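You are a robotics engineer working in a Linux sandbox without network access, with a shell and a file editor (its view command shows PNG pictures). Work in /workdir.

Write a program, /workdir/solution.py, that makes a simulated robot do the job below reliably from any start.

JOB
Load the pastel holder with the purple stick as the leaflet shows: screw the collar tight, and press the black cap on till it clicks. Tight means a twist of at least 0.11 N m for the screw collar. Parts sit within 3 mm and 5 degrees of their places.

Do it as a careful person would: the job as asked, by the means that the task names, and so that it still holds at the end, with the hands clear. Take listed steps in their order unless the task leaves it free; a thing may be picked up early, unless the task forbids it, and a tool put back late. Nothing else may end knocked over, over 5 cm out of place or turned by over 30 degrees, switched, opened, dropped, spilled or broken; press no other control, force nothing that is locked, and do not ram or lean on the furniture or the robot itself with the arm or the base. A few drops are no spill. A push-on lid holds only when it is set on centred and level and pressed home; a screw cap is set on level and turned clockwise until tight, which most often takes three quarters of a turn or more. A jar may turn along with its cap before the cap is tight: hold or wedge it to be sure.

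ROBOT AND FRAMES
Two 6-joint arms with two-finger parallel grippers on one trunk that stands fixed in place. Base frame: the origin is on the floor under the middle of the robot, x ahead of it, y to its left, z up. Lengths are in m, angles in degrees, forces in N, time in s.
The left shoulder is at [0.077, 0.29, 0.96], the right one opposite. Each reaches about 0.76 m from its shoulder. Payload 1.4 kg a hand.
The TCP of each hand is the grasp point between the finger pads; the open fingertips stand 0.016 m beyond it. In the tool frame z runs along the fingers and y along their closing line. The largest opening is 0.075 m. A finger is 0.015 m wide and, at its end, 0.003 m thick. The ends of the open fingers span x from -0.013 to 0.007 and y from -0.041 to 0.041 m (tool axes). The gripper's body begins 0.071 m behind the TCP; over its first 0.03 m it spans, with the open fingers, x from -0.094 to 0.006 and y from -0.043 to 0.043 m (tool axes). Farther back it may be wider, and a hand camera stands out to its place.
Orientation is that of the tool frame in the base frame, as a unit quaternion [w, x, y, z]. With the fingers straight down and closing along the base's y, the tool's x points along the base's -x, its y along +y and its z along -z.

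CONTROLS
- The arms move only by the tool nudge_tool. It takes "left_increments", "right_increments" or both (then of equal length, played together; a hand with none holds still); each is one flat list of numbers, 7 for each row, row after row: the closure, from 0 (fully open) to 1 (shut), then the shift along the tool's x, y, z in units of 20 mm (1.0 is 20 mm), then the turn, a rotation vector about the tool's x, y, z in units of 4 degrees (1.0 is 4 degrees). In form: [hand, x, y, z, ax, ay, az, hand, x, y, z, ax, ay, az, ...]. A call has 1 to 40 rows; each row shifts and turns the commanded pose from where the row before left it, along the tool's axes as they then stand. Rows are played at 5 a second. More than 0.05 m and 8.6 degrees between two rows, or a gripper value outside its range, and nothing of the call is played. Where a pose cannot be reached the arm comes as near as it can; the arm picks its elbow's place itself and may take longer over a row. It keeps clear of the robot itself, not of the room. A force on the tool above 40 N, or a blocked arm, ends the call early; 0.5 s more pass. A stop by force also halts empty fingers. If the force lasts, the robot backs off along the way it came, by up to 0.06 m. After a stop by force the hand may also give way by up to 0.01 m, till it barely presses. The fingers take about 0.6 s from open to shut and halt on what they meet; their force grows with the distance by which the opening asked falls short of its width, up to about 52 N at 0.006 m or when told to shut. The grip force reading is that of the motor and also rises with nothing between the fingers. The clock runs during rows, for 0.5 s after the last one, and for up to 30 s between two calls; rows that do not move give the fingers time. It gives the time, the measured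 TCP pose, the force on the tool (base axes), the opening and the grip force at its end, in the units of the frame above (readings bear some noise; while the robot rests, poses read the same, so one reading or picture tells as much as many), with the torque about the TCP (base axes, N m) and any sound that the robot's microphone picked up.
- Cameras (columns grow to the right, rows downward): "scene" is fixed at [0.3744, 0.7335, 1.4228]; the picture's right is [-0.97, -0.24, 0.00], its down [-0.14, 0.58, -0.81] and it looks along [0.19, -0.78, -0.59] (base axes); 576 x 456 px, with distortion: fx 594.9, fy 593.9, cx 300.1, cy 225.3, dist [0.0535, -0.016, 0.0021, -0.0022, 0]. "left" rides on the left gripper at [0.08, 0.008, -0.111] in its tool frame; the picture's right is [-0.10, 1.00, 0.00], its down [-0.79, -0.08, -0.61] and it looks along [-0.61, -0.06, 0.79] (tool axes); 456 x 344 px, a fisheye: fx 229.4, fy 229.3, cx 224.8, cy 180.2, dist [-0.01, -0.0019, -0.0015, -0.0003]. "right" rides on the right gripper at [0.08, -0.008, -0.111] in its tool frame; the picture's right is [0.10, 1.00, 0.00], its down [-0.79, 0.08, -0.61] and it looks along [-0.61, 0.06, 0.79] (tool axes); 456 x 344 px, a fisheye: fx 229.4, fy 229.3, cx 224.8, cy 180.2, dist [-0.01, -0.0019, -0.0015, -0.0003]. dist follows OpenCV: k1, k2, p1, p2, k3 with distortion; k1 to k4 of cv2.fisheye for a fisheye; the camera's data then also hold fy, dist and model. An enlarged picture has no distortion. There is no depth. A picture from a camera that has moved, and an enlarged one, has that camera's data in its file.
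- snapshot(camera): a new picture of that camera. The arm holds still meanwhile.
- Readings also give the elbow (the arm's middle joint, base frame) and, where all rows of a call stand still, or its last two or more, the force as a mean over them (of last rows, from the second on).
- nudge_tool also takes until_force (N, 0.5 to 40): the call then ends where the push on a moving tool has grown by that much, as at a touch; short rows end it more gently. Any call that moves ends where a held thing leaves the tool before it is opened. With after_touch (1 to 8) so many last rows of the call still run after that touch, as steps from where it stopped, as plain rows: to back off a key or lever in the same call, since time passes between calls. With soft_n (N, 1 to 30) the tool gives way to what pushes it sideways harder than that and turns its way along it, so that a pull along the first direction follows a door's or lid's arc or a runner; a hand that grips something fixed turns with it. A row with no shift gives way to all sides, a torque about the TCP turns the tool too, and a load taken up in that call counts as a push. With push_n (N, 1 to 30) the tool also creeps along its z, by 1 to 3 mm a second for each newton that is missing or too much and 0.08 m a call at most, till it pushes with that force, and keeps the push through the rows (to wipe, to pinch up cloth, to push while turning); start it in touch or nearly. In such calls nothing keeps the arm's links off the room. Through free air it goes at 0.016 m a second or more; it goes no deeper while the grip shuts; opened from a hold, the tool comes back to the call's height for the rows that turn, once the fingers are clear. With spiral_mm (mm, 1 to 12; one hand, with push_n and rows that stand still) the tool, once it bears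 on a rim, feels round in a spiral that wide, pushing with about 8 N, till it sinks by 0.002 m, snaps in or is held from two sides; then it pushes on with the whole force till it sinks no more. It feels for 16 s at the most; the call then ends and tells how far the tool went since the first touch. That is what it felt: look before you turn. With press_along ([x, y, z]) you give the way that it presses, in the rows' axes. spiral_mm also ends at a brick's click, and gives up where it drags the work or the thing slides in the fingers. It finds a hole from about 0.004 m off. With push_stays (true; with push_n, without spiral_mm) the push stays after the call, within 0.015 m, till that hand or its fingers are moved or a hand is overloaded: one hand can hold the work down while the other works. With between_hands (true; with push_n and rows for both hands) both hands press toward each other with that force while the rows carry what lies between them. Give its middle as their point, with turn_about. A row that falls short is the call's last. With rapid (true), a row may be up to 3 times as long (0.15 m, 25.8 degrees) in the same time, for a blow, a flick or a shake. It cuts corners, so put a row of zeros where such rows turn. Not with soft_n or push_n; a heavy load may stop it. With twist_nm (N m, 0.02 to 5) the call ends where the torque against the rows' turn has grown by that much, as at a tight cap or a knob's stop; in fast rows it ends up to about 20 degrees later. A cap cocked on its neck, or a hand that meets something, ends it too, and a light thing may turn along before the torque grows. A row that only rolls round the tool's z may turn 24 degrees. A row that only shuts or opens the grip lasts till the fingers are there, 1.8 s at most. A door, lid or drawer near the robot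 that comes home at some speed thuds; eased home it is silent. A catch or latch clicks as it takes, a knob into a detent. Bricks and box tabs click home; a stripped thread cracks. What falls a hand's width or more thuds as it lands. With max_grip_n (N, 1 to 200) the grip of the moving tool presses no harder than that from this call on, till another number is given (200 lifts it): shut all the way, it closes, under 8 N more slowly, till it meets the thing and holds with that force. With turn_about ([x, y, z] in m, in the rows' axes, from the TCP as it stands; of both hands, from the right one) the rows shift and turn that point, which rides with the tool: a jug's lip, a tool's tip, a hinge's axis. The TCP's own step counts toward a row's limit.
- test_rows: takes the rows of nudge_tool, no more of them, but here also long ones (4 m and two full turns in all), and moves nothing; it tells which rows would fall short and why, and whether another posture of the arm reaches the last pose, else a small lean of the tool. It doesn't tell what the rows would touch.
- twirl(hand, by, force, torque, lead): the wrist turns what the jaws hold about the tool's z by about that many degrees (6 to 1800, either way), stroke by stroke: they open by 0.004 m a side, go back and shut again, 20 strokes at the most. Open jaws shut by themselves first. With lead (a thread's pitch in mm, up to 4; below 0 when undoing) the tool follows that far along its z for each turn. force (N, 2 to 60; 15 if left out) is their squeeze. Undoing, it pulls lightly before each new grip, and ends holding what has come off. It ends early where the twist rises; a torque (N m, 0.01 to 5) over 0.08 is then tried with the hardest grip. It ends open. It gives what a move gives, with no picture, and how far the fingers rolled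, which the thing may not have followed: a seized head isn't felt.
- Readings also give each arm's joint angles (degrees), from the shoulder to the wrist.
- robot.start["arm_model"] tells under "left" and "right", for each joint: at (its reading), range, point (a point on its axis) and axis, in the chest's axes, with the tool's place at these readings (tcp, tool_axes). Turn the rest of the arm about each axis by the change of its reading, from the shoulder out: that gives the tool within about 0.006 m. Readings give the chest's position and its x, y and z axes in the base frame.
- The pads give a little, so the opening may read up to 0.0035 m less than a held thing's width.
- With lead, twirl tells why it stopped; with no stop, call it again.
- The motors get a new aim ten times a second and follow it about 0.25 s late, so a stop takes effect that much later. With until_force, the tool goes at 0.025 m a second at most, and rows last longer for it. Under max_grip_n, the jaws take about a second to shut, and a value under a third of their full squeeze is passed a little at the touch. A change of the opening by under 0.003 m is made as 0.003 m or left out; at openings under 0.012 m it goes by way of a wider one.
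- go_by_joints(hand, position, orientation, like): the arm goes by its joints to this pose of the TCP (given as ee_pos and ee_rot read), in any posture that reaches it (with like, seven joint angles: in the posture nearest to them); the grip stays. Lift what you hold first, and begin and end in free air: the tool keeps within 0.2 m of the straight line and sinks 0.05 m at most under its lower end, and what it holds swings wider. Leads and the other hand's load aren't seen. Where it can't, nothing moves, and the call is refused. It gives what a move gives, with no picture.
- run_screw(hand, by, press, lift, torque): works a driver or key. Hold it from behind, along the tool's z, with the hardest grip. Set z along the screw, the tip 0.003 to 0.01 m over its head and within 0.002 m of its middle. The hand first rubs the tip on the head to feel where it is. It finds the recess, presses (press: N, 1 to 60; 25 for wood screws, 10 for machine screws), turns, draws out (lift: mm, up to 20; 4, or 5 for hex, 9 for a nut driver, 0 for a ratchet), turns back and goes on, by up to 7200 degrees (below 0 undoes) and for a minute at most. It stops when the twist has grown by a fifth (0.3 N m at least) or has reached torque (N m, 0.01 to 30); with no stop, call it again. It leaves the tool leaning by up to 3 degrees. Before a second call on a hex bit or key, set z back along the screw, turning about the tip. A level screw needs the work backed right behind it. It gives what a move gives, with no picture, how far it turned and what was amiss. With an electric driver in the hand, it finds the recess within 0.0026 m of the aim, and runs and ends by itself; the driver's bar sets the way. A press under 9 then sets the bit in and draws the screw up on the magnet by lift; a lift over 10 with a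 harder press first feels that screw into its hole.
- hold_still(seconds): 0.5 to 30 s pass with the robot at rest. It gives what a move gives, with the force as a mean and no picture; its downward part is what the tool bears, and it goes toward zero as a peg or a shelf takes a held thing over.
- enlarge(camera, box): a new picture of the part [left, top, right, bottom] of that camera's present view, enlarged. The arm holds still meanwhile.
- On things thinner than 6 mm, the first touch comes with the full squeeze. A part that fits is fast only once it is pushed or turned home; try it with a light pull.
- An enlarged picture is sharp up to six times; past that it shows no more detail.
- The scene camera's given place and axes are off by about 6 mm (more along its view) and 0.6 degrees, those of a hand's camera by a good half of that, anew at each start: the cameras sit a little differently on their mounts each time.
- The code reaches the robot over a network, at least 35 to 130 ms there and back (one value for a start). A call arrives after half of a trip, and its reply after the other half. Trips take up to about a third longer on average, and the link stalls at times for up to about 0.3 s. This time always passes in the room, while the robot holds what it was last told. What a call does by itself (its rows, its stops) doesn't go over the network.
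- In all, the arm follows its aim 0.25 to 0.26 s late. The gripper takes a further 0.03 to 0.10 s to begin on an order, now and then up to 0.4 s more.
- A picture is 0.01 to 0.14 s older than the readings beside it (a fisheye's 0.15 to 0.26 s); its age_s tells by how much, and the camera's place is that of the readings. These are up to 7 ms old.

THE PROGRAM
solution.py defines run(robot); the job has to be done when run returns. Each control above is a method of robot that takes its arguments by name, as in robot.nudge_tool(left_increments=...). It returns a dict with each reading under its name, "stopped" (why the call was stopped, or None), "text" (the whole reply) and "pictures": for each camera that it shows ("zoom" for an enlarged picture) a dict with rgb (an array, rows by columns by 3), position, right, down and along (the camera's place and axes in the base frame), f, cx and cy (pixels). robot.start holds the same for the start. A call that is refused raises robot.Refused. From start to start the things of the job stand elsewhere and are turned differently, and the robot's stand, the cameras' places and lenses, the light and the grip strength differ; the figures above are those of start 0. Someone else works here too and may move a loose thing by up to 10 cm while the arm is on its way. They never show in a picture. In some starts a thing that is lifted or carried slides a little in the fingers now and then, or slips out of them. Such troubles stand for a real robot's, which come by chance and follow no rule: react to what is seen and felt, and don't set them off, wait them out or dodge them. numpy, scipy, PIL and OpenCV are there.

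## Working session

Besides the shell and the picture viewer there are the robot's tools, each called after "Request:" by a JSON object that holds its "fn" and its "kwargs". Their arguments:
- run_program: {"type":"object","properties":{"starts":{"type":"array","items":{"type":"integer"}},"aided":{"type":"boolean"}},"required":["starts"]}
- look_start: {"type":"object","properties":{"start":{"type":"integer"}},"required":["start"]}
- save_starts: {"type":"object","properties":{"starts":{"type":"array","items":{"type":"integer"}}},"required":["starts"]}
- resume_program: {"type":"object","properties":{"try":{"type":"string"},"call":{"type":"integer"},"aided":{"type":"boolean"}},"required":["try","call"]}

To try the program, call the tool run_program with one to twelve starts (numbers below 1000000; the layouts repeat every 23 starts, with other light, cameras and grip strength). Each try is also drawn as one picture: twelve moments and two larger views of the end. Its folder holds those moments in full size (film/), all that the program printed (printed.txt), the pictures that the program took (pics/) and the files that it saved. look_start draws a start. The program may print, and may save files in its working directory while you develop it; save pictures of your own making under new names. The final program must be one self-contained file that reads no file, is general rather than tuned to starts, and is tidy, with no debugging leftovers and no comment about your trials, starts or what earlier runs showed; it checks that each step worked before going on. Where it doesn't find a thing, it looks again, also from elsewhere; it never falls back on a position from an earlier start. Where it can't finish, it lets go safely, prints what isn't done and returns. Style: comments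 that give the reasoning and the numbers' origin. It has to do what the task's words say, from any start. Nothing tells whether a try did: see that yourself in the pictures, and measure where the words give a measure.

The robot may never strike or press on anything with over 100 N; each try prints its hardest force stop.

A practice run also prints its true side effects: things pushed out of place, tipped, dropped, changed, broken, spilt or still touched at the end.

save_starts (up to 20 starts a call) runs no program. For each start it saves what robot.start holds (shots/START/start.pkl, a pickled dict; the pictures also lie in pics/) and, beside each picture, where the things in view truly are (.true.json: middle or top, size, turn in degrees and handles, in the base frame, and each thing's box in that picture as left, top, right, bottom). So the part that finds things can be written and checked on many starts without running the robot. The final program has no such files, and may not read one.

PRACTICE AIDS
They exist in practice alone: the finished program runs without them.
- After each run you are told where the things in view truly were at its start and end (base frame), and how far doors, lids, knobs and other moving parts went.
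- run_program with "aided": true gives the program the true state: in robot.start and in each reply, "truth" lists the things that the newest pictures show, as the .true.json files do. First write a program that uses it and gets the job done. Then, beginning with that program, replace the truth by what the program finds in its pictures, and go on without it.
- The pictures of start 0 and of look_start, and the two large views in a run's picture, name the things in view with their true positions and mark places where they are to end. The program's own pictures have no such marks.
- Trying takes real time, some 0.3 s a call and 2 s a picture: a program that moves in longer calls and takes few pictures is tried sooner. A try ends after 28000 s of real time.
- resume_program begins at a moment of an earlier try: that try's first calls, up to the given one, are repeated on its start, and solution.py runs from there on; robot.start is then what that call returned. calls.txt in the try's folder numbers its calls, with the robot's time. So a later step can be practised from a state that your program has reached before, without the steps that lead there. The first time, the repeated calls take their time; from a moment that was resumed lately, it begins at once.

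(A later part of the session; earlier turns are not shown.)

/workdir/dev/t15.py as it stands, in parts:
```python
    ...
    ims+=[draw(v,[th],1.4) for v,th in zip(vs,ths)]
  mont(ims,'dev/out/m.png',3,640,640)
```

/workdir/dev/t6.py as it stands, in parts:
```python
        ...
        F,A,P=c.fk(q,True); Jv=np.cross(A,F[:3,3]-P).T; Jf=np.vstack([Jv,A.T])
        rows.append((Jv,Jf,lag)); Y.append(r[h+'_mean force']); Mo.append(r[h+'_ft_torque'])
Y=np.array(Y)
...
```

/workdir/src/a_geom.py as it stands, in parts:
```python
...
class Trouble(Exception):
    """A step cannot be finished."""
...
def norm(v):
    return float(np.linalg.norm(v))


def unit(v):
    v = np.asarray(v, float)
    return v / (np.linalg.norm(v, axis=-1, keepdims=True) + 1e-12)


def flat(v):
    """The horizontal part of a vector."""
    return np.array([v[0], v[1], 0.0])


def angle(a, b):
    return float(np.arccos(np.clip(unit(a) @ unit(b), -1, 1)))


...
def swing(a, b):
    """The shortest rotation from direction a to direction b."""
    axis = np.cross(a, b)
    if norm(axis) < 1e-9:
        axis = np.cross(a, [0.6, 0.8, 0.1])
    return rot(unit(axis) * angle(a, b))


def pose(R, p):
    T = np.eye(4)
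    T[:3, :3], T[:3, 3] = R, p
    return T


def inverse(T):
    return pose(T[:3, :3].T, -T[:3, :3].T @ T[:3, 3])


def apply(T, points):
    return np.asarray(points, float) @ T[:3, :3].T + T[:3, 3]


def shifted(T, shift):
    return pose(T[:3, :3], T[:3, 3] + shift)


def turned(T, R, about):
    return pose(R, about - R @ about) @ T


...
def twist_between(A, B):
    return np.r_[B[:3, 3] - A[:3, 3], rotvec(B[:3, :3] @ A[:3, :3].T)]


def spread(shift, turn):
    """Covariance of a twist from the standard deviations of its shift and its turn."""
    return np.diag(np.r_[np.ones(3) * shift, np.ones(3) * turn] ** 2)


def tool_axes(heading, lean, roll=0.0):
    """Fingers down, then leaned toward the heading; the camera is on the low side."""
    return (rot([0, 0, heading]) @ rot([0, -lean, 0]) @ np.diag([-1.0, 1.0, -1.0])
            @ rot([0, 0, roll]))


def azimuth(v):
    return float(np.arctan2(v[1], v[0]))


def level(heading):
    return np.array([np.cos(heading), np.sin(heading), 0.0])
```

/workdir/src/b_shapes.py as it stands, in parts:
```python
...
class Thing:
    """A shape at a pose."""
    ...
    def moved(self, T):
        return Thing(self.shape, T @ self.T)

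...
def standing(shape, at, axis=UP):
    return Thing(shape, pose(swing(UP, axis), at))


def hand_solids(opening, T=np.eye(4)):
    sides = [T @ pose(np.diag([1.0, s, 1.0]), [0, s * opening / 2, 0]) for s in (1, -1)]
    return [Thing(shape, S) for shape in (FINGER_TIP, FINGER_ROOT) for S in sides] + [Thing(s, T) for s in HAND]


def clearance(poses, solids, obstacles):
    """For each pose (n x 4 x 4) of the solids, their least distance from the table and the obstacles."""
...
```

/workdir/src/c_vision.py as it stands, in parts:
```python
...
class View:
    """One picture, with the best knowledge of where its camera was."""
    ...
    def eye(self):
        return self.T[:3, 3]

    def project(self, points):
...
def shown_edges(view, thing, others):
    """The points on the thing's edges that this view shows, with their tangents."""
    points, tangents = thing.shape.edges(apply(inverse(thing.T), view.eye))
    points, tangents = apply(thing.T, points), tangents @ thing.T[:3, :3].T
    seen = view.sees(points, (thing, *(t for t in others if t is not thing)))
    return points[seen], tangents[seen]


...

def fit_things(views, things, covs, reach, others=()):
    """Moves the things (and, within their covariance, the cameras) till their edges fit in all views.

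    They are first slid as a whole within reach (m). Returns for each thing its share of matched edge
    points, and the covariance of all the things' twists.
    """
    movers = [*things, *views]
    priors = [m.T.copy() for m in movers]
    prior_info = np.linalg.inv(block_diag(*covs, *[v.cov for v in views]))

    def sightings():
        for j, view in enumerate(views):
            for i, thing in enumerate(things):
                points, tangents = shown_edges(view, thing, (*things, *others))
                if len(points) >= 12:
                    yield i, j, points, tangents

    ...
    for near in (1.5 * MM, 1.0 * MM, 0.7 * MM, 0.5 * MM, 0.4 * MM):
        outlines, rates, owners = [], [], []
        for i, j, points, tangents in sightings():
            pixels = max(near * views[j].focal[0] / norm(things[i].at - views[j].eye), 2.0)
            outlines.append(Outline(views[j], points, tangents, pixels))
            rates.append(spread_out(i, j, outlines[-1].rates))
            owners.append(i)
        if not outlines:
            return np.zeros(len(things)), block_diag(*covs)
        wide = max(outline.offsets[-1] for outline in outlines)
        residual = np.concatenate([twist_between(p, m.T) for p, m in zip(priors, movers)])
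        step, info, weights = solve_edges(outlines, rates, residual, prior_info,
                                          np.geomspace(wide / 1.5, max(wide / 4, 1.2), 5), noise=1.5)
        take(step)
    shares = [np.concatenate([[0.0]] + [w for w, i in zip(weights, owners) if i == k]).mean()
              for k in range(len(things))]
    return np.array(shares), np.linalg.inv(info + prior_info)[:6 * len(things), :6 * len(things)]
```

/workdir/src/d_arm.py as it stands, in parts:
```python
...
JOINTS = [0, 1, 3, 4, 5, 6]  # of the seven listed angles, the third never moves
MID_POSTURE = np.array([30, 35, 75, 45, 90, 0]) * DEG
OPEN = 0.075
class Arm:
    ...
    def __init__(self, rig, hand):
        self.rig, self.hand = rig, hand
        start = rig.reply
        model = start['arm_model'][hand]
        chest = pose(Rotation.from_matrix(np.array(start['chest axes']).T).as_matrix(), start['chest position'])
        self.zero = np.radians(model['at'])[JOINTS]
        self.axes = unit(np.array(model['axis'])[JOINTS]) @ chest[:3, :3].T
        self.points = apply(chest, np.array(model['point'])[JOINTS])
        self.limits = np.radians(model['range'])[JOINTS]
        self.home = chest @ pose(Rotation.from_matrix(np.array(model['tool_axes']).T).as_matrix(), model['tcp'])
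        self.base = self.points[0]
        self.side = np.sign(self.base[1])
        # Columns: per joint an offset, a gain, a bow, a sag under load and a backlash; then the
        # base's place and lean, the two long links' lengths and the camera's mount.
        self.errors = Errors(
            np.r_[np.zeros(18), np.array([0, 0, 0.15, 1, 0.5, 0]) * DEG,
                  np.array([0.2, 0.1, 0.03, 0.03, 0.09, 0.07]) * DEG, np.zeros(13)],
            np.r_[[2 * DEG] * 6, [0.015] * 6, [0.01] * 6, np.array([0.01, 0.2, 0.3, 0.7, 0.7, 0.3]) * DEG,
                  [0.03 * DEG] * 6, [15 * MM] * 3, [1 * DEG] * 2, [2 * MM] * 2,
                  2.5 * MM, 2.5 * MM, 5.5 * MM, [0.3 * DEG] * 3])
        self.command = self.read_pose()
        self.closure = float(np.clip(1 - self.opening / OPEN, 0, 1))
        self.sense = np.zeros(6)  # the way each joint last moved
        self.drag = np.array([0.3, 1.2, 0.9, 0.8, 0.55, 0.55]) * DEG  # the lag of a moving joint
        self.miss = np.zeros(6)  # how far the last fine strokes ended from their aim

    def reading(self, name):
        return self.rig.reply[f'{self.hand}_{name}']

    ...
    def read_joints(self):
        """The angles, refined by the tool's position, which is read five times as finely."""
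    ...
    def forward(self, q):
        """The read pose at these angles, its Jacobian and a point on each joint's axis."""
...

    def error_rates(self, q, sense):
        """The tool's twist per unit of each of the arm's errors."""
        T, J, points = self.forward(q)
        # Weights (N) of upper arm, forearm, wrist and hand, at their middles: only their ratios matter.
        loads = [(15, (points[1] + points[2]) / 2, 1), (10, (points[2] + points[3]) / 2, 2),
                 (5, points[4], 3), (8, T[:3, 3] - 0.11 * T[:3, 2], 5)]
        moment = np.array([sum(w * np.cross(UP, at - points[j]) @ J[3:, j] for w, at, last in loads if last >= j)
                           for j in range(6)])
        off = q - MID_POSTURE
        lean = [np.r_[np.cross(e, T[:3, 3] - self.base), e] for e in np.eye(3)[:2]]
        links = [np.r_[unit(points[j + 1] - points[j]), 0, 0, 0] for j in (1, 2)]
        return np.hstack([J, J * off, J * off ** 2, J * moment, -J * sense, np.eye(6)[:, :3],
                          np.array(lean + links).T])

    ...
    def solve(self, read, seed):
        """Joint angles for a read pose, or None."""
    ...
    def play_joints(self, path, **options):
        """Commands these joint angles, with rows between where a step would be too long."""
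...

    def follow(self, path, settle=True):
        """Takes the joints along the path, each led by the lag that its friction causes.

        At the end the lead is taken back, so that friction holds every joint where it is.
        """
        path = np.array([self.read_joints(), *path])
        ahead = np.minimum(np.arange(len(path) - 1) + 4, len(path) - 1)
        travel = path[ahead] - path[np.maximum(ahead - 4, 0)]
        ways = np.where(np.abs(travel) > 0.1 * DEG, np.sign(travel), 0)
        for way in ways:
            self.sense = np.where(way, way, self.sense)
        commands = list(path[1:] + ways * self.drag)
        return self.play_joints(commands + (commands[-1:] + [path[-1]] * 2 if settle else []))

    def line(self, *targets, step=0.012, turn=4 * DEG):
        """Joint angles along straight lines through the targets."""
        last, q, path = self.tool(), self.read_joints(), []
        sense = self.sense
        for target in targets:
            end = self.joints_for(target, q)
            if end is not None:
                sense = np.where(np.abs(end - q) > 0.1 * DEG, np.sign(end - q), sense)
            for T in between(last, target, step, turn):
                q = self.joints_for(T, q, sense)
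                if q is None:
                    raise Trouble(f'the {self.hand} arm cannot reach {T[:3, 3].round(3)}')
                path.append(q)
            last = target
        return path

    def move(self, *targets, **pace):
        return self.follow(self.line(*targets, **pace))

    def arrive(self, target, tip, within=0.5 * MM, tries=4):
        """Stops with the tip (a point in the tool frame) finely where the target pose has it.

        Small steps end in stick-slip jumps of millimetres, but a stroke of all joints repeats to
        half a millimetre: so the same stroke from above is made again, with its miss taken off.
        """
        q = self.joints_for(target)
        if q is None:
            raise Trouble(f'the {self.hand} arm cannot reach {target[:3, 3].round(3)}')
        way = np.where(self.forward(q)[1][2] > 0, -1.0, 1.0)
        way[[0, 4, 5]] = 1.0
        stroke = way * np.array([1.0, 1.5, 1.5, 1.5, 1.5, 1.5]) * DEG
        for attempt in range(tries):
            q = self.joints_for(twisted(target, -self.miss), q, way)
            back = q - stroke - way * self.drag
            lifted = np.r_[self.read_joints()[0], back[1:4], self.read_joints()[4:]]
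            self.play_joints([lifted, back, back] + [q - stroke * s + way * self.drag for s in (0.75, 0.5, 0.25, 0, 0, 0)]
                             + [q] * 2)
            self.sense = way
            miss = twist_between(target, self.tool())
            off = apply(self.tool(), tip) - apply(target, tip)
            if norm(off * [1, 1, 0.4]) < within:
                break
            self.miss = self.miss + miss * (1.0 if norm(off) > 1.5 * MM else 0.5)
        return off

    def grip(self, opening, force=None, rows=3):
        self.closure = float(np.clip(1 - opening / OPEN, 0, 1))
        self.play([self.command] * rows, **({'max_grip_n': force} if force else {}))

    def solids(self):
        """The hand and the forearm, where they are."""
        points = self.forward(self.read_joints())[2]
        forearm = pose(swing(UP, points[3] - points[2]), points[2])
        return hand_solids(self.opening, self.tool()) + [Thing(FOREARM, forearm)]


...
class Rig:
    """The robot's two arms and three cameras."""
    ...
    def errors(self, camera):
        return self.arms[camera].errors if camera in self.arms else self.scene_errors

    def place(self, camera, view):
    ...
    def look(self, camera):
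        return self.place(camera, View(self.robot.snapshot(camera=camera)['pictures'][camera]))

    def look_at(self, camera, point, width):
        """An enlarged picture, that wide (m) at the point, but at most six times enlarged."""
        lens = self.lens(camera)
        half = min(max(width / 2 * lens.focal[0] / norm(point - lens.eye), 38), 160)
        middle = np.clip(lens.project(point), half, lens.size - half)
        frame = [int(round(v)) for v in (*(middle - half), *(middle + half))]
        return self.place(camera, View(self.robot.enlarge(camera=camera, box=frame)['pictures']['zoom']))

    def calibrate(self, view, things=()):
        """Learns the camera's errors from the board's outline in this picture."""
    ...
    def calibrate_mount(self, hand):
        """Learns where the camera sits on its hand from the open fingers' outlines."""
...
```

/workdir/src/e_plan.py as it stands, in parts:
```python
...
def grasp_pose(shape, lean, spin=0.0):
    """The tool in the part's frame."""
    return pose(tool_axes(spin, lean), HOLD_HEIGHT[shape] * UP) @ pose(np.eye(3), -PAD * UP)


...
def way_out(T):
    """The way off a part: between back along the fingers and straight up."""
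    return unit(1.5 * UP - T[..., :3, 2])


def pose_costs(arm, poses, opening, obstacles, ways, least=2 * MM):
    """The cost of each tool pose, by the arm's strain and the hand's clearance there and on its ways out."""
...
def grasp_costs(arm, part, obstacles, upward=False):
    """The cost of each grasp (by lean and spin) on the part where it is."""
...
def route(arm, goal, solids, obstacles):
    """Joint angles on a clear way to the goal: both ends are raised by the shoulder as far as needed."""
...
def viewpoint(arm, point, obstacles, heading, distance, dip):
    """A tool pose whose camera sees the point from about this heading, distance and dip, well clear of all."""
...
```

```bash
cd /workdir && cp -r src dev/src_v1 && python3 - <<'E'
s=open('src/d_arm.py').read()
a=s.index("    def follow(self, path, settle=True):"); b=s.index("    def line(self, *targets")
s=s[:a]+'''    def follow(self, path, push=None, ramp=(1, 1)):
        """Takes the joints along the path, each led by the lag that its friction causes.

        Without a push, the lead is taken back at the end, so that friction holds each joint in place.
        A push (force, point in the tool frame) is made by stretching each joint's spring by its
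        share: a mere shift of the command would push sideways as much as ahead.
        """
        path = np.array([self.read_joints(), *path])
        ahead = np.minimum(np.arange(len(path) - 1) + 4, len(path) - 1)
        travel = path[ahead] - path[np.maximum(ahead - 4, 0)]
        ways = np.where(np.abs(travel) > 0.1 * DEG, np.sign(travel), 0)
        for way in ways:
            self.sense = np.where(way, way, self.sense)
        commands = list(path[1:] + ways * self.drag)
        if push is None:
            return self.play_joints(commands + commands[-1:] + [path[-1]] * 2)
        force, point = push
        commands = [command + share * self.rates(q, point).T @ force / STIFFNESS
                    for command, q, share in zip(commands, path[1:], np.linspace(*ramp, len(commands)))]
        return self.play_joints(commands + commands[-1:])

    def press(self, push, start, end):
        """Changes the push from one share of it to another, from where the tool now is."""
        return self.follow([self.read_joints()] * 4, push, (start, end))

    def relax(self):
        self.play_joints([self.read_joints()] * 3)

'''+s[b:]
a=s.index("    def arrive(self"); b=s.index("    def grip(self")
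s=s[:a]+'''    def aim(self, tip, goal, within):
        """Brings the tip (a point in the tool frame) onto the arc on which the shoulder alone
        lowers it to the goal. Returns the miss that is left.

        Small steps of many joints end in stick-slip jumps of millimetres. A single joint that backs
        off by a degree and comes again repeats to 0.1 degrees, and friction holds the others.
        """
        for attempt in range(7):
            q, at = self.read_joints(), apply(self.tool(), tip)
            rates = self.rates(q, tip)
            arc = rates[:, SHOULDER] / rates[2, SHOULDER]
            miss = norm(at + arc * (goal[2] - at[2]) - goal)
            if miss < within * (1 + 0.15 * attempt) or attempt == 6:
                return miss
            # The wrist's pitch moves the tip in and out, unless the hand is level; then the elbow does.
            reach = PITCH if norm(np.cross(arc, rates[:, PITCH])) > 0.12 else ELBOW
            used = [SHOULDER, reach, SWIVEL]
            step, way = np.zeros(6), np.zeros(6)
            step[used] = np.linalg.solve(rates[:, used], goal - at)
            for joint in used[1:]:
                if abs(step[joint]) * norm(np.cross(arc, rates[:, joint])) > 0.4 * within:
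                    way[joint] = -np.sign(rates[2, joint]) if abs(rates[2, joint]) > 0.05 else 1.0
            gap = -step[SHOULDER] * rates[2, SHOULDER]
            step *= np.abs(way)
            if gap < 3 * MM:  # the stroke would end too near the goal's height
                step[SHOULDER] = (5 * MM - gap) / rates[2, SHOULDER]
            lead = self.drag * np.where(way, way, np.sign(step))
            end = q + step + lead - np.abs(way) * self.overshoot
            back = np.where(way, q + way * (np.minimum(way * step, 0) - 0.8 * DEG) - lead, end)
            self.play_joints([back] * 3 + [(back + end) / 2] + [end] * 3)
            self.sense = np.where(lead, np.sign(lead), self.sense)
            self.overshoot += 0.6 * np.abs(way) * np.clip(self.read_joints() - q - step, -DEG, DEG)
            self.relax()

    def sink(self, tip, height):
        """Lowers the tip by the shoulder alone, with 5 N at most. Returns how far it stays too high."""
        q = self.read_joints()
        down = np.eye(6)[SHOULDER] / -self.rates(q, tip)[2, SHOULDER]  # angles per metre
        left = apply(self.tool(), tip)[2] - height
        asked, most = 0.0, left + 8 * MM
        while left > 1 * MM and asked < most:
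            steps = np.linspace(asked, min(asked + max(left, 2 * MM), most), 2 + int(left / (2.5 * MM)))
            asked = steps[-1]
            self.sense[SHOULDER] = np.sign(down[SHOULDER])
            self.play_joints([q + np.sign(down) * self.drag + down * d for d in (*steps, asked)])
            left = apply(self.tool(), tip)[2] - height
        self.relax()
        return left

'''+s[b:]
s=s.replace("""    def error_rates(self, q, sense):""","""    def rates(self, q, point):
        \"\"\"How a point of the tool frame moves per radian of each joint.\"\"\"
        T, J, _ = self.forward(q)
        return J[:3] + np.cross(J[3:].T, T[:3, :3] @ point).T

    def error_rates(self, q, sense):""")
s=s.replace("""        self.miss = np.zeros(6)  # how far the last fine strokes ended from their aim
""","""        self.overshoot = np.zeros(6)  # how far the last fine strokes ended from their aim
""")
s=s.replace("""MID_POSTURE =""","""SHOULDER, ELBOW, PITCH, SWIVEL = 1, 2, 3, 4
STIFFNESS = np.array([80, 80, 80, 10, 10, 10])  # N m per radian: the torque read against a joint's lag
MID_POSTURE =""")
s=s.replace("[0.3, 1.2, 0.9, 0.8, 0.55, 0.55]","[0.3, 1.3, 0.9, 0.8, 0.65, 0.55]")
open('src/d_arm.py','w').write(s)

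s=open('src/c_vision.py').read()
s=s.replace("def fit_things(views, things, covs, reach, others=()):","def fit_things(views, things, cov, reach, others=()):")
s=s.replace("np.linalg.inv(block_diag(*covs, *[v.cov for v in views]))","np.linalg.inv(block_diag(cov, *[v.cov for v in views]))")
s=s.replace("return np.zeros(len(things)), block_diag(*covs)","return np.zeros(len(things))")
s=s.replace("""    shares = [np.concatenate([[0.0]] + [w for w, i in zip(weights, owners) if i == k]).mean()
              for k in range(len(things))]
    return np.array(shares), np.linalg.inv(info + prior_info)[:6 * len(things), :6 * len(things)]
""","""    return np.array([np.concatenate([[0.0]] + [w for w, i in zip(weights, owners) if i == k]).mean()
                     for k in range(len(things))])
""")
s=s.replace("""    They are first slid as a whole within reach (m). Returns for each thing its share of matched edge
    points, and the covariance of all the things' twists.
""","""    cov is that of all the things' twists. They are first slid as a whole within reach (m).
    Returns for each thing its share of matched edge points.
""")
open('src/c_vision.py','w').write(s)
E
cat > src/f_job.py <<'E'
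# ---------------------------------------------------------------- the job

# The height of each part's middle over the barrel's: the cup is 16 mm deep, the collet's floor 3 mm
# thick, the collar's shoulder comes down on the collet and the cap on the collar's shoulder.
SEATS = {BARREL: 0.0, COLLET: 0.0505, STICK: 0.067, COLLAR: 0.060, CAP: 0.0865}
THREAD = 0.0045   # the collar rests this much higher before it is screwed down
TURNS = 3         # at the thread's pitch of 1.5 mm
# Where each part's close fit begins: its height on the part, and the part whose top it meets there.
FITS = {COLLET: (-0.014, BARREL), STICK: (-0.0275, COLLET), COLLAR: (0.0045, STICK), CAP: (-0.018, COLLAR)}
GRIP_FORCE = {COLLET: 20, STICK: 12, COLLAR: 25, CAP: 20}
EXACT = spread(0.01 * MM, 0.001 * DEG)


class Job:
    def __init__(self, robot):
        self.rig = Rig(robot)
        self.arms = self.rig.arms
        self.loose = {}               # the parts that lie about, where they were last seen
        self.seated = {BARREL: 0.0}   # the parts in the holder, with their heights
        self.held = {}                # for an arm, its part in the tool frame

    # ------------------------------------------------------------ the room

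    def other(self, arm):
        return self.arms['left' if arm.hand == 'right' else 'right']

    def on_axis(self, shape, height):
        return standing(shape, apply(self.rig.board, SOCKET + (BARREL.half + height) * UP))

    def stack(self):
        return {shape: self.on_axis(shape, height) for shape, height in self.seated.items()}

    def fixtures(self):
        board = self.rig.board
        return ([Thing(shape, board) for shape in (BOARD, BLOCK, RACK, LEAFLET)]
                + [standing(STICK, p) for p in apply(board, RACK_STICKS)])

    def around(self, but=None):
        """All that stands around the holder."""
        return self.fixtures() + [part for shape, part in self.loose.items() if shape is not but]

    def things(self, but=None):
        return self.around(but) + list(self.stack().values())

    def floor(self, point):
        """The height of the mat or the board under the point."""
        local = apply(inverse(self.rig.board), point)
        return BOARD_Z if (np.abs(local[:2]) < BOARD_HALF).all() else TABLE_Z

    def load(self, arm):
        """The hand and what it holds, in the tool frame."""
        return hand_solids(arm.opening) + ([self.held[arm]] if arm in self.held else [])

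    def travel(self, arm, goal):
        arm.follow(route(arm, goal, self.load(arm), self.things() + self.other(arm).solids()))

    def park(self, arm):
        goal = pose(tool_axes(-0.2 * arm.side, 20 * DEG), arm.base + [0.28, 0.03 * arm.side, 0.04])
        if norm(arm.tool()[:3, 3] - goal[:3, 3]) > 0.03:
            self.travel(arm, goal)

    def orient(self, arm):
        """Corrects what is known of the arm's errors by the board's outline, as seen from here."""
        held = [part.moved(a.tool()) for a, part in self.held.items()]
        self.rig.calibrate(self.rig.look(arm.hand), self.things()[1:] + held)

    # ------------------------------------------------------------ planning

    def put_costs(self, arm, shape):
        return grasp_costs(arm, self.on_axis(shape, SEATS[shape] + 0.006), self.around(shape), upward=True)

    def plan(self, part):
        """The arm, its grasp on the part and where the part goes: (grasp there, None) for the holder,
        or (grasp there, part) where it must first be laid down turned, to be grasped anew.
        """
        shape, arms = part.shape, list(self.arms.values())
        obstacles = self.things(shape)
        puts = np.array([self.put_costs(arm, shape) + 0.1 * np.abs(LEANS - 35 * DEG)[:, None] for arm in arms])
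        takes = np.array([grasp_costs(arm, part, obstacles) for arm in arms])

        def best(takes, goals):
            total = takes.min(2) + goals.min(2)
            a, k = np.unravel_index(total.argmin(), total.shape)
            return total[a, k], arms[a], GRASPS[shape][k, takes[a, k].argmin()], GRASPS[shape][k, goals[a, k].argmin()]

        plans = [(*best(takes, puts), None)]
        if plans[0][0] > 1.5:
            for rest in self.resting_places(shape, obstacles):
                lays = np.array([grasp_costs(arm, rest, obstacles) for arm in arms])
                cost, *plan = best(takes, lays)
                plans.append((cost + 1.0 + 2 * best(lays, puts)[0], *plan, rest))
        cost, *plan = min(plans, key=lambda plan: plan[0])
        if not np.isfinite(cost):
            raise Trouble(f'no hand can take the {shape.name} where it is')
        return plan

    def resting_places(self, shape, obstacles):
        """The part lying in each direction on the two free spots that are easiest to reach."""
        spots = [apply(self.rig.board, [x, y, 0]) for x in (-0.16, -0.07, -0.02) for y in np.arange(-0.17, 0.18, 0.04)]
        spots = [flat(p) + (self.floor(p) + shape.radius) * UP for p in spots]
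        spots = [p for p in spots if min(o.gap(p) for o in obstacles[1:]) > 0.055]
        for arm in self.arms.values():
            if spots:
                spot = min(spots, key=lambda p: abs(norm(flat(p - arm.base)) - 0.36) + 0.2 * abs(p[1] - arm.base[1]))
                for heading in np.radians(np.arange(0, 360, 45)):
                    yield standing(shape, spot, level(heading))

    # ------------------------------------------------------------ taking

    def approach(self, arm, T, point):
        """Brings the tool down to T, with that point of the tool frame placed to a millimetre."""
        arm.move(shifted(T, 0.03 * way_out(T)), shifted(T, 0.008 * way_out(T)), step=0.008)
        arm.aim(point, apply(T, point), 1.0 * MM)
        arm.sink(point, apply(T, point)[2])

    def take(self, arm, part, grasp):
        """Picks the part up; False if it is not as it was last seen or the fingers miss it."""
        shape = part.shape
        T = part.T @ grasp
        arm.closure = 0.0
        self.park(self.other(arm))
        self.travel(arm, shifted(T, 0.045 * way_out(T)))
        found = self.confirm(arm, part)
        if found is None or norm(found.at - part.at) > 0.012 or angle(found.axis, part.axis) > 12 * DEG:
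            return False
        T = shifted(turned(T, swing(part.axis, found.axis), part.at), found.at - part.at)
        arm.closure = 1 - (2 * shape.radius + SPARE) / OPEN
        self.approach(arm, T, PAD * UP)
        arm.grip(0, GRIP_FORCE[shape], rows=6)
        held = found.moved(inverse(arm.tool()))
        # The pads have centred it and set it square to the closing line.
        self.held[arm] = standing(shape, held.at * [1, 0, 1], held.axis * [1, 0, 1])
        del self.loose[shape]
        if self.holds(arm):
            arm.move(shifted(arm.tool(), 0.04 * UP))
        return self.holds(arm)

    def holds(self, arm):
        """Whether the fingers still stand as wide as the part; the pads give by up to 3.5 mm."""
        return -4 * MM < arm.opening - 2 * self.held[arm].shape.radius < 1.5 * MM

    def let_go(self, arm):
        shape = self.held.pop(arm).shape
        arm.grip(2 * shape.radius + 0.006, rows=2)
        arm.grip(2 * shape.radius + SPARE, rows=1)
        T = arm.tool()
        arm.move(shifted(T, 0.05 * way_out(T)), step=0.008)

    def holding_pose(self, arm, near, point, goal, axis):
        """The tool pose, turned like near, that has the held part along the axis and a point of it at the goal."""
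        T = turned(near, swing(self.held[arm].moved(near).axis, axis), near[:3, 3])
        return shifted(T, goal - apply(T, point))

    def lay(self, arm, rest, grasp):
        """Lays the held part down."""
        middle = self.held[arm].at
        T = self.holding_pose(arm, rest.T @ grasp, middle, rest.at, rest.axis)
        self.travel(arm, shifted(T, 0.04 * UP))
        self.orient(arm)
        arm.move(shifted(T, 0.008 * UP))
        arm.sink(middle, rest.at[2] - 0.5 * MM)
        self.loose[rest.shape] = self.held[arm].moved(arm.tool())
        self.let_go(arm)

    # ------------------------------------------------------------ putting

    def observe(self, arm, point, heading):
        """Sends the other hand to look at the point across this heading."""
        helper = self.other(arm)
        spot = viewpoint(helper, point, self.things() + arm.solids(), heading - helper.side * 90 * DEG, 0.22, 25 * DEG)
        helper.closure = 0.0
        self.travel(helper, spot)
        self.orient(helper)

    def pair(self, arm, point, width):
        """Both hands' enlarged pictures of the point. What is fitted to them is placed as this arm has it."""
        views = [self.rig.look_at(a.hand, point, width) for a in (arm, self.other(arm))]
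        views[0].cov = EXACT
        views[1].cov = views[1].cov + spread(2 * MM, 0.3 * DEG)
        return views

    def stack_cov(self, stack):
        """The parts stray together with the barrel's foot, and each a little within its play."""
        foot = stack[BARREL].end(-1)
        ride = np.vstack([np.block([[np.eye(3), np.cross(np.eye(3), part.at - foot).T], [np.zeros((3, 3)), np.eye(3)]])
                          for part in stack.values()])
        play = [spread(0.3 * MM, (1.5 if shape is STICK else 0.5) * DEG) for shape in stack]
        return ride @ spread(3 * MM, 0.7 * DEG) @ ride.T + block_diag(*play)

    def gauge(self, arm):
        """Measures the held part and the holder under it. Returns the holder's parts."""
        tool, stack = arm.tool(), self.stack()
        part = self.held[arm].moved(tool)
        low, high = stack[BARREL].end(1) - 0.02 * UP, part.end(1)
        views = self.pair(arm, (low + high) / 2, high[2] - low[2] + 0.02)
        R = block_diag(tool[:3, :3], tool[:3, :3])
        in_hand = R @ np.diag(np.r_[2 * MM, 0.7 * MM, 2 * MM, 1 * DEG, 3 * DEG, 1 * DEG] ** 2) @ R.T
        shares = fit_things(views, [part, *stack.values()], block_diag(in_hand, self.stack_cov(stack)), 0.01)
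        self.held[arm] = part.moved(inverse(tool))
        return stack

    def insert(self, arm, grasp):
        """Sets the held part in or on the holder and lets go; False if it will not go on or is lost."""
        shape = self.held[arm].shape
        near = self.on_axis(shape, SEATS[shape]).T @ grasp
        height, mate = FITS[shape]

        def hover(stack, gap):
            top = max((part.end(1) for part in stack.values()), key=lambda p: p[2])
            return self.holding_pose(arm, near, self.held[arm].end(-1), top + gap * UP, UP)

        stack = self.stack()
        self.travel(arm, hover(stack, 0.03))
        arm.move(hover(stack, 0.012))
        self.orient(arm)
        self.observe(arm, stack[mate].end(1), azimuth(near[:3, 2] - near[:3, 0]))
        for attempt in range(5):
            if not self.holds(arm):
                return False
            stack = self.gauge(arm)
            held = self.held[arm]
            tip, mouth = held.at + height * held.axis, stack[mate].end(1)
            if angle(held.moved(arm.tool()).axis, UP) > 3 * DEG:
                arm.move(hover(stack, 0.010), step=0.004)
                continue
            if shape in (COLLAR, CAP):  # these first pass over the stick, with 4 mm or more of room
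                arm.aim(held.end(-1), stack[STICK].end(1), 1.2 * MM)
                arm.sink(held.end(-1), stack[STICK].end(1)[2] - 0.003)
                arm.move(self.holding_pose(arm, near, tip, mouth + 0.006 * UP, UP), step=0.003)
            arm.aim(tip, mouth, 0.4 * MM)
            if arm.sink(tip, mouth[2] - 0.005) < 2 * MM:
                break
            arm.move(hover(stack, 0.010), step=0.004)
        else:
            return False
        # On down, till it is nearly seated or the fingers nearly touch the holder.
        seat = stack[BARREL].at + (SEATS[shape] + (THREAD if shape is COLLAR else 0)) * UP
        T = self.holding_pose(arm, near, held.at, flat(mouth) + seat[2] * UP, UP)
        room = arm.tool()[2, 3] - T[2, 3]
        for gap in np.arange(1 * MM, room - 1 * MM, 1 * MM):
            if clearance(shifted(T, gap * UP)[None], hand_solids(arm.opening), stack.values())[0] > 1.5 * MM:
                arm.move(shifted(T, gap * UP), step=0.003)
                break
        self.let_go(arm)
        self.seated[shape] = SEATS[shape] + (THREAD if shape is COLLAR else 0)
        return True

    def fit(self, shape):
        """Takes the part from wherever it is into the holder."""
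        for attempt in range(8):
            part = self.find(shape)
            arm, grasp, goal_grasp, rest = self.plan(part)
            if not self.take(arm, part, grasp):
                if arm in self.held:
                    self.let_go(arm)
            elif rest is not None:
                self.lay(arm, rest, goal_grasp)
            elif self.insert(arm, goal_grasp):
                return
        raise Trouble(f'the {shape.name} is not in the holder')

    # ------------------------------------------------------------ screwing

    def collar_pose(self, heading, lean):
        return self.stack()[COLLAR].T @ grasp_pose(COLLAR, lean, heading)

    def sweep(self, leans, most):
        """The arm and lean that can turn the collar farthest, with the first and last heading."""
        headings = np.radians(np.arange(110, -111, -5))
        options = []
        for arm in self.arms.values():
            for lean in leans:
                poses = np.array([self.collar_pose(heading, lean) for heading in headings])
                costs = pose_costs(arm, poses, TURNING_OPENING, self.around(), way_out(poses))
                for first, last in zip(*np.triu_indices(len(headings), 3)):
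                    span = headings[first] - headings[last]
                    if span <= most + DEG:
                        options.append((0.3 * costs[first:last + 1].max() - span, arm, lean, headings[first], headings[last]))
        cost, *best = min(options, key=lambda option: option[0])
        if not np.isfinite(cost):
            raise Trouble('no hand can turn the collar')
        return best

    def grip_collar(self, arm, heading, lean):
        T = self.collar_pose(heading, lean)
        arm.aim(PAD * UP, apply(T, PAD * UP) - 0.004 * UP, 1.5 * MM)
        arm.grip(0, 200, rows=2)

    def screw(self):
        arm, lean, first, last = self.sweep(np.radians([35, 45]), 115 * DEG)
        self.park(self.other(arm))
        arm.closure = 1 - TURNING_OPENING / OPEN
        for heading in (last, first):
            T = self.collar_pose(heading, lean)
            self.travel(arm, shifted(T, 0.05 * way_out(T)))
            self.orient(arm)
        arc = np.linspace(first, last, 2 + int((first - last) / (5 * DEG)))
        strokes = int(np.ceil(1.08 * TURNS * 2 * np.pi / (first - last)))
        push = (-9 * UP, PAD * UP)
        for stroke in range(strokes):
            arm.move(*[self.collar_pose(h, lean) for h in (arc[::-1] if stroke else arc[:1])], turn=7 * DEG)
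            arm.grip(0, 200, rows=2)
            arm.press(push, 0.25, 1)
            arm.follow(arm.line(*[self.collar_pose(h, lean) for h in arc[1:]], turn=6 * DEG), push)
            arm.press(push, 0.75, 0)
            arm.grip(TURNING_OPENING, rows=1)
            self.seated[COLLAR] = max(self.seated[COLLAR] - THREAD / strokes, SEATS[COLLAR])
        T = arm.tool()
        arm.move(shifted(T, 0.03 * way_out(T)))

    def tighten(self):
        arm, lean, first, last = self.sweep(np.radians([30, 35, 40]), 40 * DEG)
        self.park(self.other(arm))
        arm.closure = 1 - TURNING_OPENING / OPEN
        T = self.collar_pose(first, lean)
        self.travel(arm, shifted(T, 0.04 * way_out(T)))
        twists = []
        for side in (7, 7):
            arm.move(T, step=0.008)
            arm.grip(0, 200, rows=2)
            push = (side * unit(flat(T[:3, 3] - arm.base)) - 20 * UP, PAD * UP)
            arm.press(push, 0.15, 0.6)
            for _ in range(2):
                arm.press(push, 1, 1)
            wedged = arm.tool()
            middle = apply(wedged, PAD * UP)
            axis = unit(middle - self.stack()[BARREL].end(-1))
            arm.follow(arm.line(*[turned(wedged, rot(axis * a), middle) for a in np.linspace(0, last - first, 12)[1:]]), push)
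            twists.append(arm.reading('ft_torque')[2])
            arm.press(push, 0.75, 0)
            arm.grip(TURNING_OPENING, rows=1)
        T = arm.tool()
        arm.move(shifted(T, 0.05 * way_out(T)))
        return twists


TURNING_OPENING = 0.060
E
cat > dev/dbg.py <<'E'
"""dev harness: concatenates src/*.py, logs calls, checkpoints"""
import glob,pickle,sys,time,os,numpy as np,cv2,copy,types,traceback
def load(src='/workdir/src'):
    m=types.ModuleType('sol'); sys.modules['sol']=m
    code=''.join(open(f).read()+'\n\n' for f in sorted(glob.glob(src+'/*.py')))
    fn='/tmp/sol_cat_%d.py'%os.getuid(); open(fn,'w').write(code)
    exec(compile(code,fn,'exec'),m.__dict__); return m
S=load(); globals().update({k:v for k,v in S.__dict__.items() if not k.startswith('__')})
np.set_printoptions(precision=1,suppress=True,linewidth=220)
SHAPES=['BARREL','COLLET','STICK','COLLAR','CAP','BOARD','BLOCK','RACK','LEAFLET','FINGER_TIP','FINGER_ROOT','FOREARM']
NAMES={BARREL:'holder barrel',COLLET:'collet',STICK:'purple pastel stick',COLLAR:'screw collar',CAP:'holder cap'}
class PK(pickle.Pickler):
    def persistent_id(s,o):
        if isinstance(o,(Convex,Turned)):
            for n in SHAPES:
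                if o is getattr(S,n): return n
            for i,h in enumerate(S.HAND):
                if o is h: return i
        if isinstance(o,Spy): return 'spy'
class UP_(pickle.Unpickler):
    def persistent_load(s,n): return None if n=='spy' else S.HAND[n] if isinstance(n,int) else getattr(S,n)
def dump(o,fn):
    with open(fn,'wb') as f: PK(f).dump(o)
def undump(fn): return UP_(open(fn,'rb')).load()
class Spy:
    def __init__(s,robot,n=0):
        s.r=robot; s.start=robot.start; s.Refused=robot.Refused; s.n=n; s.f=open('log.txt','w'); s.truth={}; s.take(robot.start); s.quiet=False; s.k=0; s.t0=time.time()
    def take(s,r):
        for t in r.get('truth') or []: s.truth[t['name']]=t
    def p(s,*a): print(*a,file=s.f); s.f.flush()
    def __getattr__(s,name):
        def f(**kw):
            r=getattr(s.r,name)(**kw); s.n+=1; s.take(r)
            if 't' in r and (not s.quiet or r['stopped']):
                hs=[h for h in('left','right') if h+'_increments' in kw or kw.get('hand')==h] or ['left','right']
                ex={k:v for k,v in r.items() if not k.startswith(('left_','right_','chest','left joints','right joints','stop')) and k not in('text','t','pictures','truth')}
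                for h in hs: s.p('   #%d t%.0f %s%s'%(s.n,r['t'],h[0],'' if name=='nudge_tool' else ' '+name),np.array(r[h+'_ee_pos'])*1e3,'F',np.array(r.get(h+'_mean force',r[h+'_contact_force'])),'M',r[h+'_ft_torque'],'op %.0f/%.0f'%(r[h+'_opening']*1e3,r[h+'_grasp_force']),('STOP '+r['stopped']) if r['stopped'] else '',ex or '')
            return r
        return f
    def show(s,*names):
        s.p('   TRUE',*['%s %s y%d t%d |'%(n.split()[-1],np.array(t['centre'])*1e3,t['yaw'],t['tilt']) for n,t in s.truth.items() if any(k in n for k in names)])
def draw(view,things,scale=1,others=(),color=(0,0,255)):
    im=cv2.resize(view.rgb[...,::-1].astype(np.uint8),None,fx=scale,fy=scale,interpolation=cv2.INTER_CUBIC)
    for t in things:
        P,_=shown_edges(view,t,(*things,*others))
        for u in view.project(P): cv2.circle(im,tuple(int(round(a*4)) for a in (u+.5)*scale-.5),3,color,-1,cv2.LINE_AA,2)
    return im
def wire(view,things,im=None,color=(0,255,255),scale=1):
    if im is None: im=cv2.resize(view.rgb[...,::-1].astype(np.uint8),None,fx=scale,fy=scale,interpolation=cv2.INTER_CUBIC)
    for t in things:
        if not hasattr(t.shape,'corners'): continue
        C=t.shape.corners; on=np.abs(C@t.shape.planes[:,:3].T+t.shape.planes[:,3])<2e-5
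        for i in range(len(C)):
            for j in range(i):
                if (on[i]&on[j]).sum()>=2:
                    u=(view.project(apply(t.T,np.linspace(C[i],C[j],8)))+.5)*scale-.5
                    if np.abs(u).max()<5000: cv2.polylines(im,[np.round(u*4).astype(np.int32)],False,color,1,cv2.LINE_AA,2)
    return im
def gam(im,g=0.55): return (255*(im/255.)**g).astype(np.uint8)
def last(): return sorted(glob.glob('/workdir/runs/*'))[-1]
def true_thing(t,shape):
    ax=np.cos(t['tilt']*DEG)*UP+np.sin(t['tilt']*DEG)*level(t['yaw']*DEG)
    return standing(shape,np.array(t['centre']),ax)
def slim(view):
    v=copy.copy(view); v.rgb=v.rgb.astype(np.uint8); v.smooth=None; v.__dict__.pop('cache',None); return v
def fat(v):
    v.rgb=v.rgb.astype(np.float32); v.smooth=cv2.GaussianBlur(v.rgb,(0,0),0.7 if v.model else 1.0); return v
def fmt(x):
    if isinstance(x,Thing): return '%s%s%s'%(x.shape.name.split()[-1],x.at*1e3,x.axis*100)
    if isinstance(x,Turned): return x.name
    if isinstance(x,Arm): return x.hand
    if isinstance(x,(float,np.floating)): return '%.4f'%x
    if isinstance(x,np.ndarray): return ('T%s z%s x%s'%(x[:3,3]*1e3,x[:3,2]*100,x[:3,0]*100)) if x.shape==(4,4) else str(x*1e3) if x.size<8 else 'arr'
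    if isinstance(x,(list,tuple)): return '('+', '.join(fmt(y) for y in x)+')'
    if isinstance(x,dict): return fmt(list(x.values()))
    if isinstance(x,View): return 'view'
    return str(x)
def trace(spy,cls,names,after=None):
    for n in names:
        if not hasattr(cls,n): continue
        def mk(n,f):
            def g(self,*a,**k):
                if cls is S.Job: spy.p('>',n,*[fmt(x) for x in a],'#%d'%spy.n)
                t=time.process_time(); r=f(self,*a,**k); spy.p('<' if cls is S.Job else '  <',n,fmt(r),'cpu %.1f'%(time.process_time()-t))
                if after and n in after: after[n](self)
                return r
            return g
        setattr(cls,n,mk(n,getattr(cls,n)))
def hook_fits(spy,save=True):
    f=S.fit_things
    def g(views,things,cov,reach,others=(),**kw):
        big=len(things)>1
        if big and save: spy.k+=1; dump(([slim(v) for v in views],things,cov,reach,others,dict(spy.truth)),'fit%03d.pkl'%spy.k)
        r=f(views,things,cov,reach,others,**kw)
        if big:
            if save: cv2.imwrite('fit%03d.jpg'%spy.k,np.hstack([cv2.resize(draw(v,things),(560,560)) for v in views]))
            spy.p('  FIT',spy.k,r*100)
            for t in things:
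                u=spy.truth.get(NAMES[t.shape]); spy.p('       ',fmt(t),*(['true',np.array(u['centre'])*1e3,u['tilt']] if u else []))
        return r
    S.fit_things=g
def ck(j,name,**extra):
    spy=j.rig.robot; dump((spy.n,j,extra),'ck_%s.pkl'%name); spy.p('CHECKPOINT',name,'call',spy.n)
def unck(robot,fn):
    n,j,extra=undump('/workdir/runs/'+fn); spy=Spy(robot,n) if robot else None; j.rig.robot=spy
    return spy,j
E
cat > dev/aid.py <<'E'
from dbg import *
def aid(spy):
    def find(s,shape):
        s.rig.look('scene')
        if shape not in s.loose or norm(s.loose[shape].at-np.array(spy.truth[NAMES[shape]]['centre']))>0.012:
            s.loose[shape]=true_thing(spy.truth[NAMES[shape]],shape)
        return s.loose[shape]
    def confirm(s,arm,part):
        s.orient(arm); view=s.rig.look_at(arm.hand,part.at,0.075); view.cov=EXACT
        best=None
        for flip in ((1,-1) if abs(part.axis[2])<0.5 else (1,)):
            t=standing(part.shape,part.at,part.axis*flip)
            sh=S.fit_things([view],[t],np.diag(np.r_[4*MM,4*MM,2*MM,[2*DEG]*3]**2),0.01,s.things(part.shape))[0]
            n=len(shown_edges(view,t,s.things(part.shape))[0]); spy.p('  confirm',flip,sh,n,fmt(t))
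            if best is None or (sh-0.3)*n>best[0]: best=(sh-0.3)*n,t,sh
        spy.k+=1; cv2.imwrite('fit%03d.jpg'%spy.k,draw(view,[best[1]])); spy.show(NAMES[part.shape])
        if best[2]<0.35: s.loose.pop(part.shape); return None
        s.loose[part.shape]=best[1]; return best[1]
    S.Job.find=find; S.Job.confirm=confirm
    def shown(s): s.rig.look('scene'); spy.show('collet','purple','collar','cap','barrel','board')
    trace(spy,S.Job,['fit','plan','take','lay','insert','screw','tighten','sweep','press_cap'],{k:shown for k in('insert','screw','tighten','lay','press_cap')})
    trace(spy,S.Arm,['aim','sink']); hook_fits(spy)
def aided_job(robot):
    spy=Spy(robot); aid(spy); j=Job(spy); g=j.rig
    tr=spy.truth
    c=tr['loading board']['centre']; g.board=pose(np.eye(3),[c[0],c[1],BOARD_Z]); B=apply(g.board,SOCKET)
    j.loose={s:true_thing(tr[n],s) for s,n in NAMES.items() if s is not BARREL and n in tr}
    for h in ('left','right'):
        a=g.arms[h]; hd=azimuth(B-a.base)
        spy.p('mount',g.calibrate_mount(h),a.errors.x[-6:-3]*1e3)
        for k,(back,z,dh,lean) in enumerate([(0.2,0.95,-hd,5),(0.15,0.92,-0.4*a.side,20),(0.12,0.90,0.2*a.side,35)]):
            j.travel(a,pose(tool_axes(hd+dh,lean*DEG),flat(B)-back*level(hd)+z*UP))
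            v=g.look(h); T=v.T.copy(); spy.p('cal',g.calibrate(v),twist_between(T,v.T)[:3]*1e3,twist_between(T,v.T)[3:]/DEG*10)
        j.park(a)
    return spy,j
E
cat > dev/t20.py <<'E'
import sys; sys.path.insert(0,'/workdir/dev')
from dbg import *
import json
class R:
    def __init__(s,k): s.start=pickle.load(open(f'/workdir/shots/{k}/start.pkl','rb'))
def truth(k):
    tr={}
    for f in glob.glob(f'/workdir/shots/{k}/pics/*.true.json'):
        d=json.load(open(f))
        for t in (d if isinstance(d,list) else d.get('things',[])): tr[t['name']]=t
    return tr
if __name__=='__main__':
  for k in map(int,sys.argv[1:]):
    j=Job(R(k)); tr=truth(k); c=tr['loading board']['centre']; j.rig.board=pose(np.eye(3),[c[0],c[1],BOARD_Z])
    j.loose={s:true_thing(tr[n],s) for s,n in NAMES.items() if s is not BARREL}
    out=f'{k}: '
    for shape in (COLLET,STICK,COLLAR,CAP):
        p=j.loose[shape]
        for flip in ((1,-1) if abs(p.axis[2])<.5 else (1,)):
            t=time.time()
            try:
                arm,g1,g2,rest=j.plan(standing(shape,p.at,p.axis*flip))
                lean=np.degrees(np.arctan2(g1[2,0]*-1,-g1[2,2]))
                out+='%s %s%+.0f%s (%.0fs) '%(shape.name[-6:],arm.hand[0],lean,' RELAY' if rest else '',time.time()-t)
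            except Trouble as e: out+='%s FAIL '%shape.name[-6:]
        del j.loose[shape]; j.seated[shape]=SEATS[shape]
        if shape is COLLAR:
            for L,m in (([35,45],115),([30,35,40],40)):
                a,l,f,e=j.sweep(np.radians(L),m*DEG); out+='[%s %.0f %.0f..%.0f] '%(a.hand[0],l/DEG,f/DEG,e/DEG)
    print(out,flush=True)
E
(python3 dev/t20.py $(seq 0 11) > dev/out/a.txt 2>&1 & python3 dev/t20.py $(seq 12 22) > dev/out/b.txt 2>&1; wait); cat dev/out/a.txt dev/out/b.txt
```

```text
0: collet l+45 (1s)  stick l+45 (0s) collar l+60 (0s) [l 45 30..-70] [l 40 0..-40] cap r+68 (0s) cap r+82 (0s) 
1: collet r+38 (1s)  stick l+38 (1s) collar l+15 (1s) [l 35 45..-70] [l 30 -15..-55] cap r-60 (0s) cap r+82 (0s) 
2: collet r+38 (1s)  stick r+38 (1s) collar r+30 (1s) [r 45 90..-25] [l 40 -15..-55] cap r+90 (0s) cap r-53 (0s) 
3: collet r+38 (1s)  stick l+38 (1s) collar l+30 (1s) [l 45 30..-85] [l 30 -15..-55] cap r+60 (0s) cap r+120 RELAY (3s) 
4: collet r+45 (1s)  stick l+38 (1s) collar FAIL collar FAIL [l 45 30..-85] [l 30 -15..-55] cap r+90 (0s) cap l+60 (0s) 
5: collet r+38 (1s)  stick l+38 (1s) collar r+45 (0s) [r 45 90..-25] [l 35 -15..-55] cap r+105 RELAY (3s) cap l+75 (0s) 
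6: collet r+38 (1s)  stick r+38 (1s) collar r+38 (0s) [r 45 80..-35] [r 35 55..15] cap r-60 (0s) cap r+90 (0s) 
7: collet r+38 (1s)  stick r+38 (1s) collar r+38 (0s) [r 45 80..-35] [r 35 55..15] cap r-68 (0s) cap r+82 (0s) 
8: collet r+90 (0s) collet r+90 (0s)  stick l+45 (1s) collar l+45 (1s) [r 45 80..-20] [l 40 -10..-50] cap r+90 (0s) cap r-53 (3s) 
9: collet FAIL collet FAIL  stick l+38 (1s) collar l+30 (1s) [l 45 30..-85] [l 30 -15..-55] cap r+120 RELAY (3s) cap r+60 (0s) 
10: collet r+38 (1s)  stick l+38 (1s) collar r+38 (1s) [l 45 30..-85] [l 30 -15..-55] cap l-45 (0s) cap r+120 RELAY (3s) 
11: collet r+38 (1s)  stick r+38 (1s) collar r+15 (1s) [r 35 95..-20] [l 40 -15..-55] cap r+60 (0s) cap r+60 (0s) 
12: collet r+45 (0s)  stick l+38 (1s) collar l+30 (1s) [l 45 30..-85] [l 30 -15..-55] cap l+60 (0s) cap r+135 RELAY (3s) 
13: collet l+38 (1s)  stick l+38 (0s) collar r+45 (0s) [l 35 40..-75] [l 30 -15..-55] cap r+90 (0s) cap r-90 RELAY (3s) 
14: collet r+38 (1s)  stick l+38 (1s) collar l+15 (1s) [l 35 35..-80] [l 30 -15..-55] cap FAIL cap FAIL 
15: collet r+38 (0s)  stick r+38 (1s) collar r+30 (1s) [r 45 90..-25] [l 40 -15..-55] cap r+82 (0s) cap r+60 (0s) 
16: collet l+38 (1s)  stick l+38 (1s) collar l+53 (1s) [l 35 45..-70] [l 30 -15..-55] cap FAIL cap FAIL 
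17: collet r+38 (0s)  stick l+38 (1s) collar r+30 (0s) [r 45 90..-25] [l 35 -15..-55] cap r-68 (0s) cap r+82 (0s) 
18: collet r+38 (1s)  stick r+38 (1s) collar r+38 (0s) [r 45 85..-30] [r 40 65..25] cap FAIL cap FAIL 
19: collet r+38 (1s)  stick l+45 (1s) collar r+38 (0s) [r 45 90..-25] [l 40 -15..-55] cap r-60 (0s) cap r+82 (0s) 
20: collet l+45 (1s)  stick l+45 (0s) collar r+53 (0s) [r 45 80..-20] [l 40 -10..-50] cap r+90 (0s) cap r+60 (0s) 
21: collet r+45 (0s)  stick l+45 (1s) collar r+45 (0s) [r 45 80..-20] [l 40 -10..-50] cap r+60 (0s) cap r-105 RELAY (2s) 
22: collet r+38 (1s)  stick l+30 (1s) collar l+30 (1s) [l 45 30..-85] [l 30 -15..-55] cap l-53 (0s) cap r+128 RELAY (3s) 
```

```bash
cd /workdir && cat > dev/t21.py <<'E'
from t20 import *
ims=[]
for k,n in ((4,'screw collar'),(9,'collet'),(14,'holder cap'),(16,'holder cap'),(18,'holder cap'),(19,'holder cap')):
    r=R(k); v=View(r.start['pictures']['scene']); tr=truth(k); t=tr[n]; print(k,t, tr.get('holder leaflet'))
    u=v.project(np.array(t['centre'])); 
    im=cv2.getRectSubPix(v.rgb[...,::-1].astype(np.uint8),(130,110),(float(u[0]),float(u[1])))
    im=cv2.resize(gam(im,.7),None,fx=4,fy=4,interpolation=cv2.INTER_CUBIC); cv2.putText(im,str(k),(5,20),0,.7,(0,0,255),2); ims.append(im)
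cv2.imwrite('dev/out/m.png',np.vstack([np.hstack(ims[:3]),np.hstack(ims[3:])]))
E
python3 dev/t21.py
```

```text
4 {'name': 'screw collar', 'centre': [0.624, -0.03, 0.756], 'size': [0.034, 0.034, 0.031], 'yaw': -91.0, 'tilt': 90, 'foot_top_z': [0.732, 0.78], 'box': [169, 209, 180, 226]} None
9 {'name': 'collet', 'centre': [0.462, -0.195, 0.75], 'size': [0.02, 0.02, 0.028], 'yaw': 1.0, 'tilt': 90, 'foot_top_z': [0.737, 0.763], 'box': [104, 187, 119, 197]} None
14 {'name': 'holder cap', 'centre': [0.546, 0.026, 0.762], 'size': [0.028, 0.028, 0.036], 'yaw': 149.0, 'tilt': 90, 'foot_top_z': [0.748, 0.776], 'box': [178, 188, 186, 202]} {'name': 'holder leaflet', 'centre': [0.689, 0.06, 0.873], 'size': [0.42, 0.193, 0.265], 'yaw': -87.0, 'tilt': 0, 'foot_top_z': [0.74, 1.005], 'box': [102, 197, 291, 329]}
16 {'name': 'holder cap', 'centre': [0.522, 0.099, 0.762], 'size': [0.028, 0.028, 0.036], 'yaw': 100.0, 'tilt': 90, 'foot_top_z': [0.742, 0.781], 'box': [200, 191, 210, 203]} None
18 {'name': 'holder cap', 'centre': [0.517, -0.087, 0.762], 'size': [0.028, 0.028, 0.036], 'yaw': 100.0, 'tilt': 90, 'foot_top_z': [0.748, 0.776], 'box': [173, 207, 194, 224]} None
19 {'name': 'holder cap', 'centre': [0.484, -0.288, 0.757], 'size': [0.028, 0.028, 0.036], 'yaw': -128.0, 'tilt': 103, 'foot_top_z': [0.735, 0.779], 'box': [88, 192, 103, 207]} None
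```

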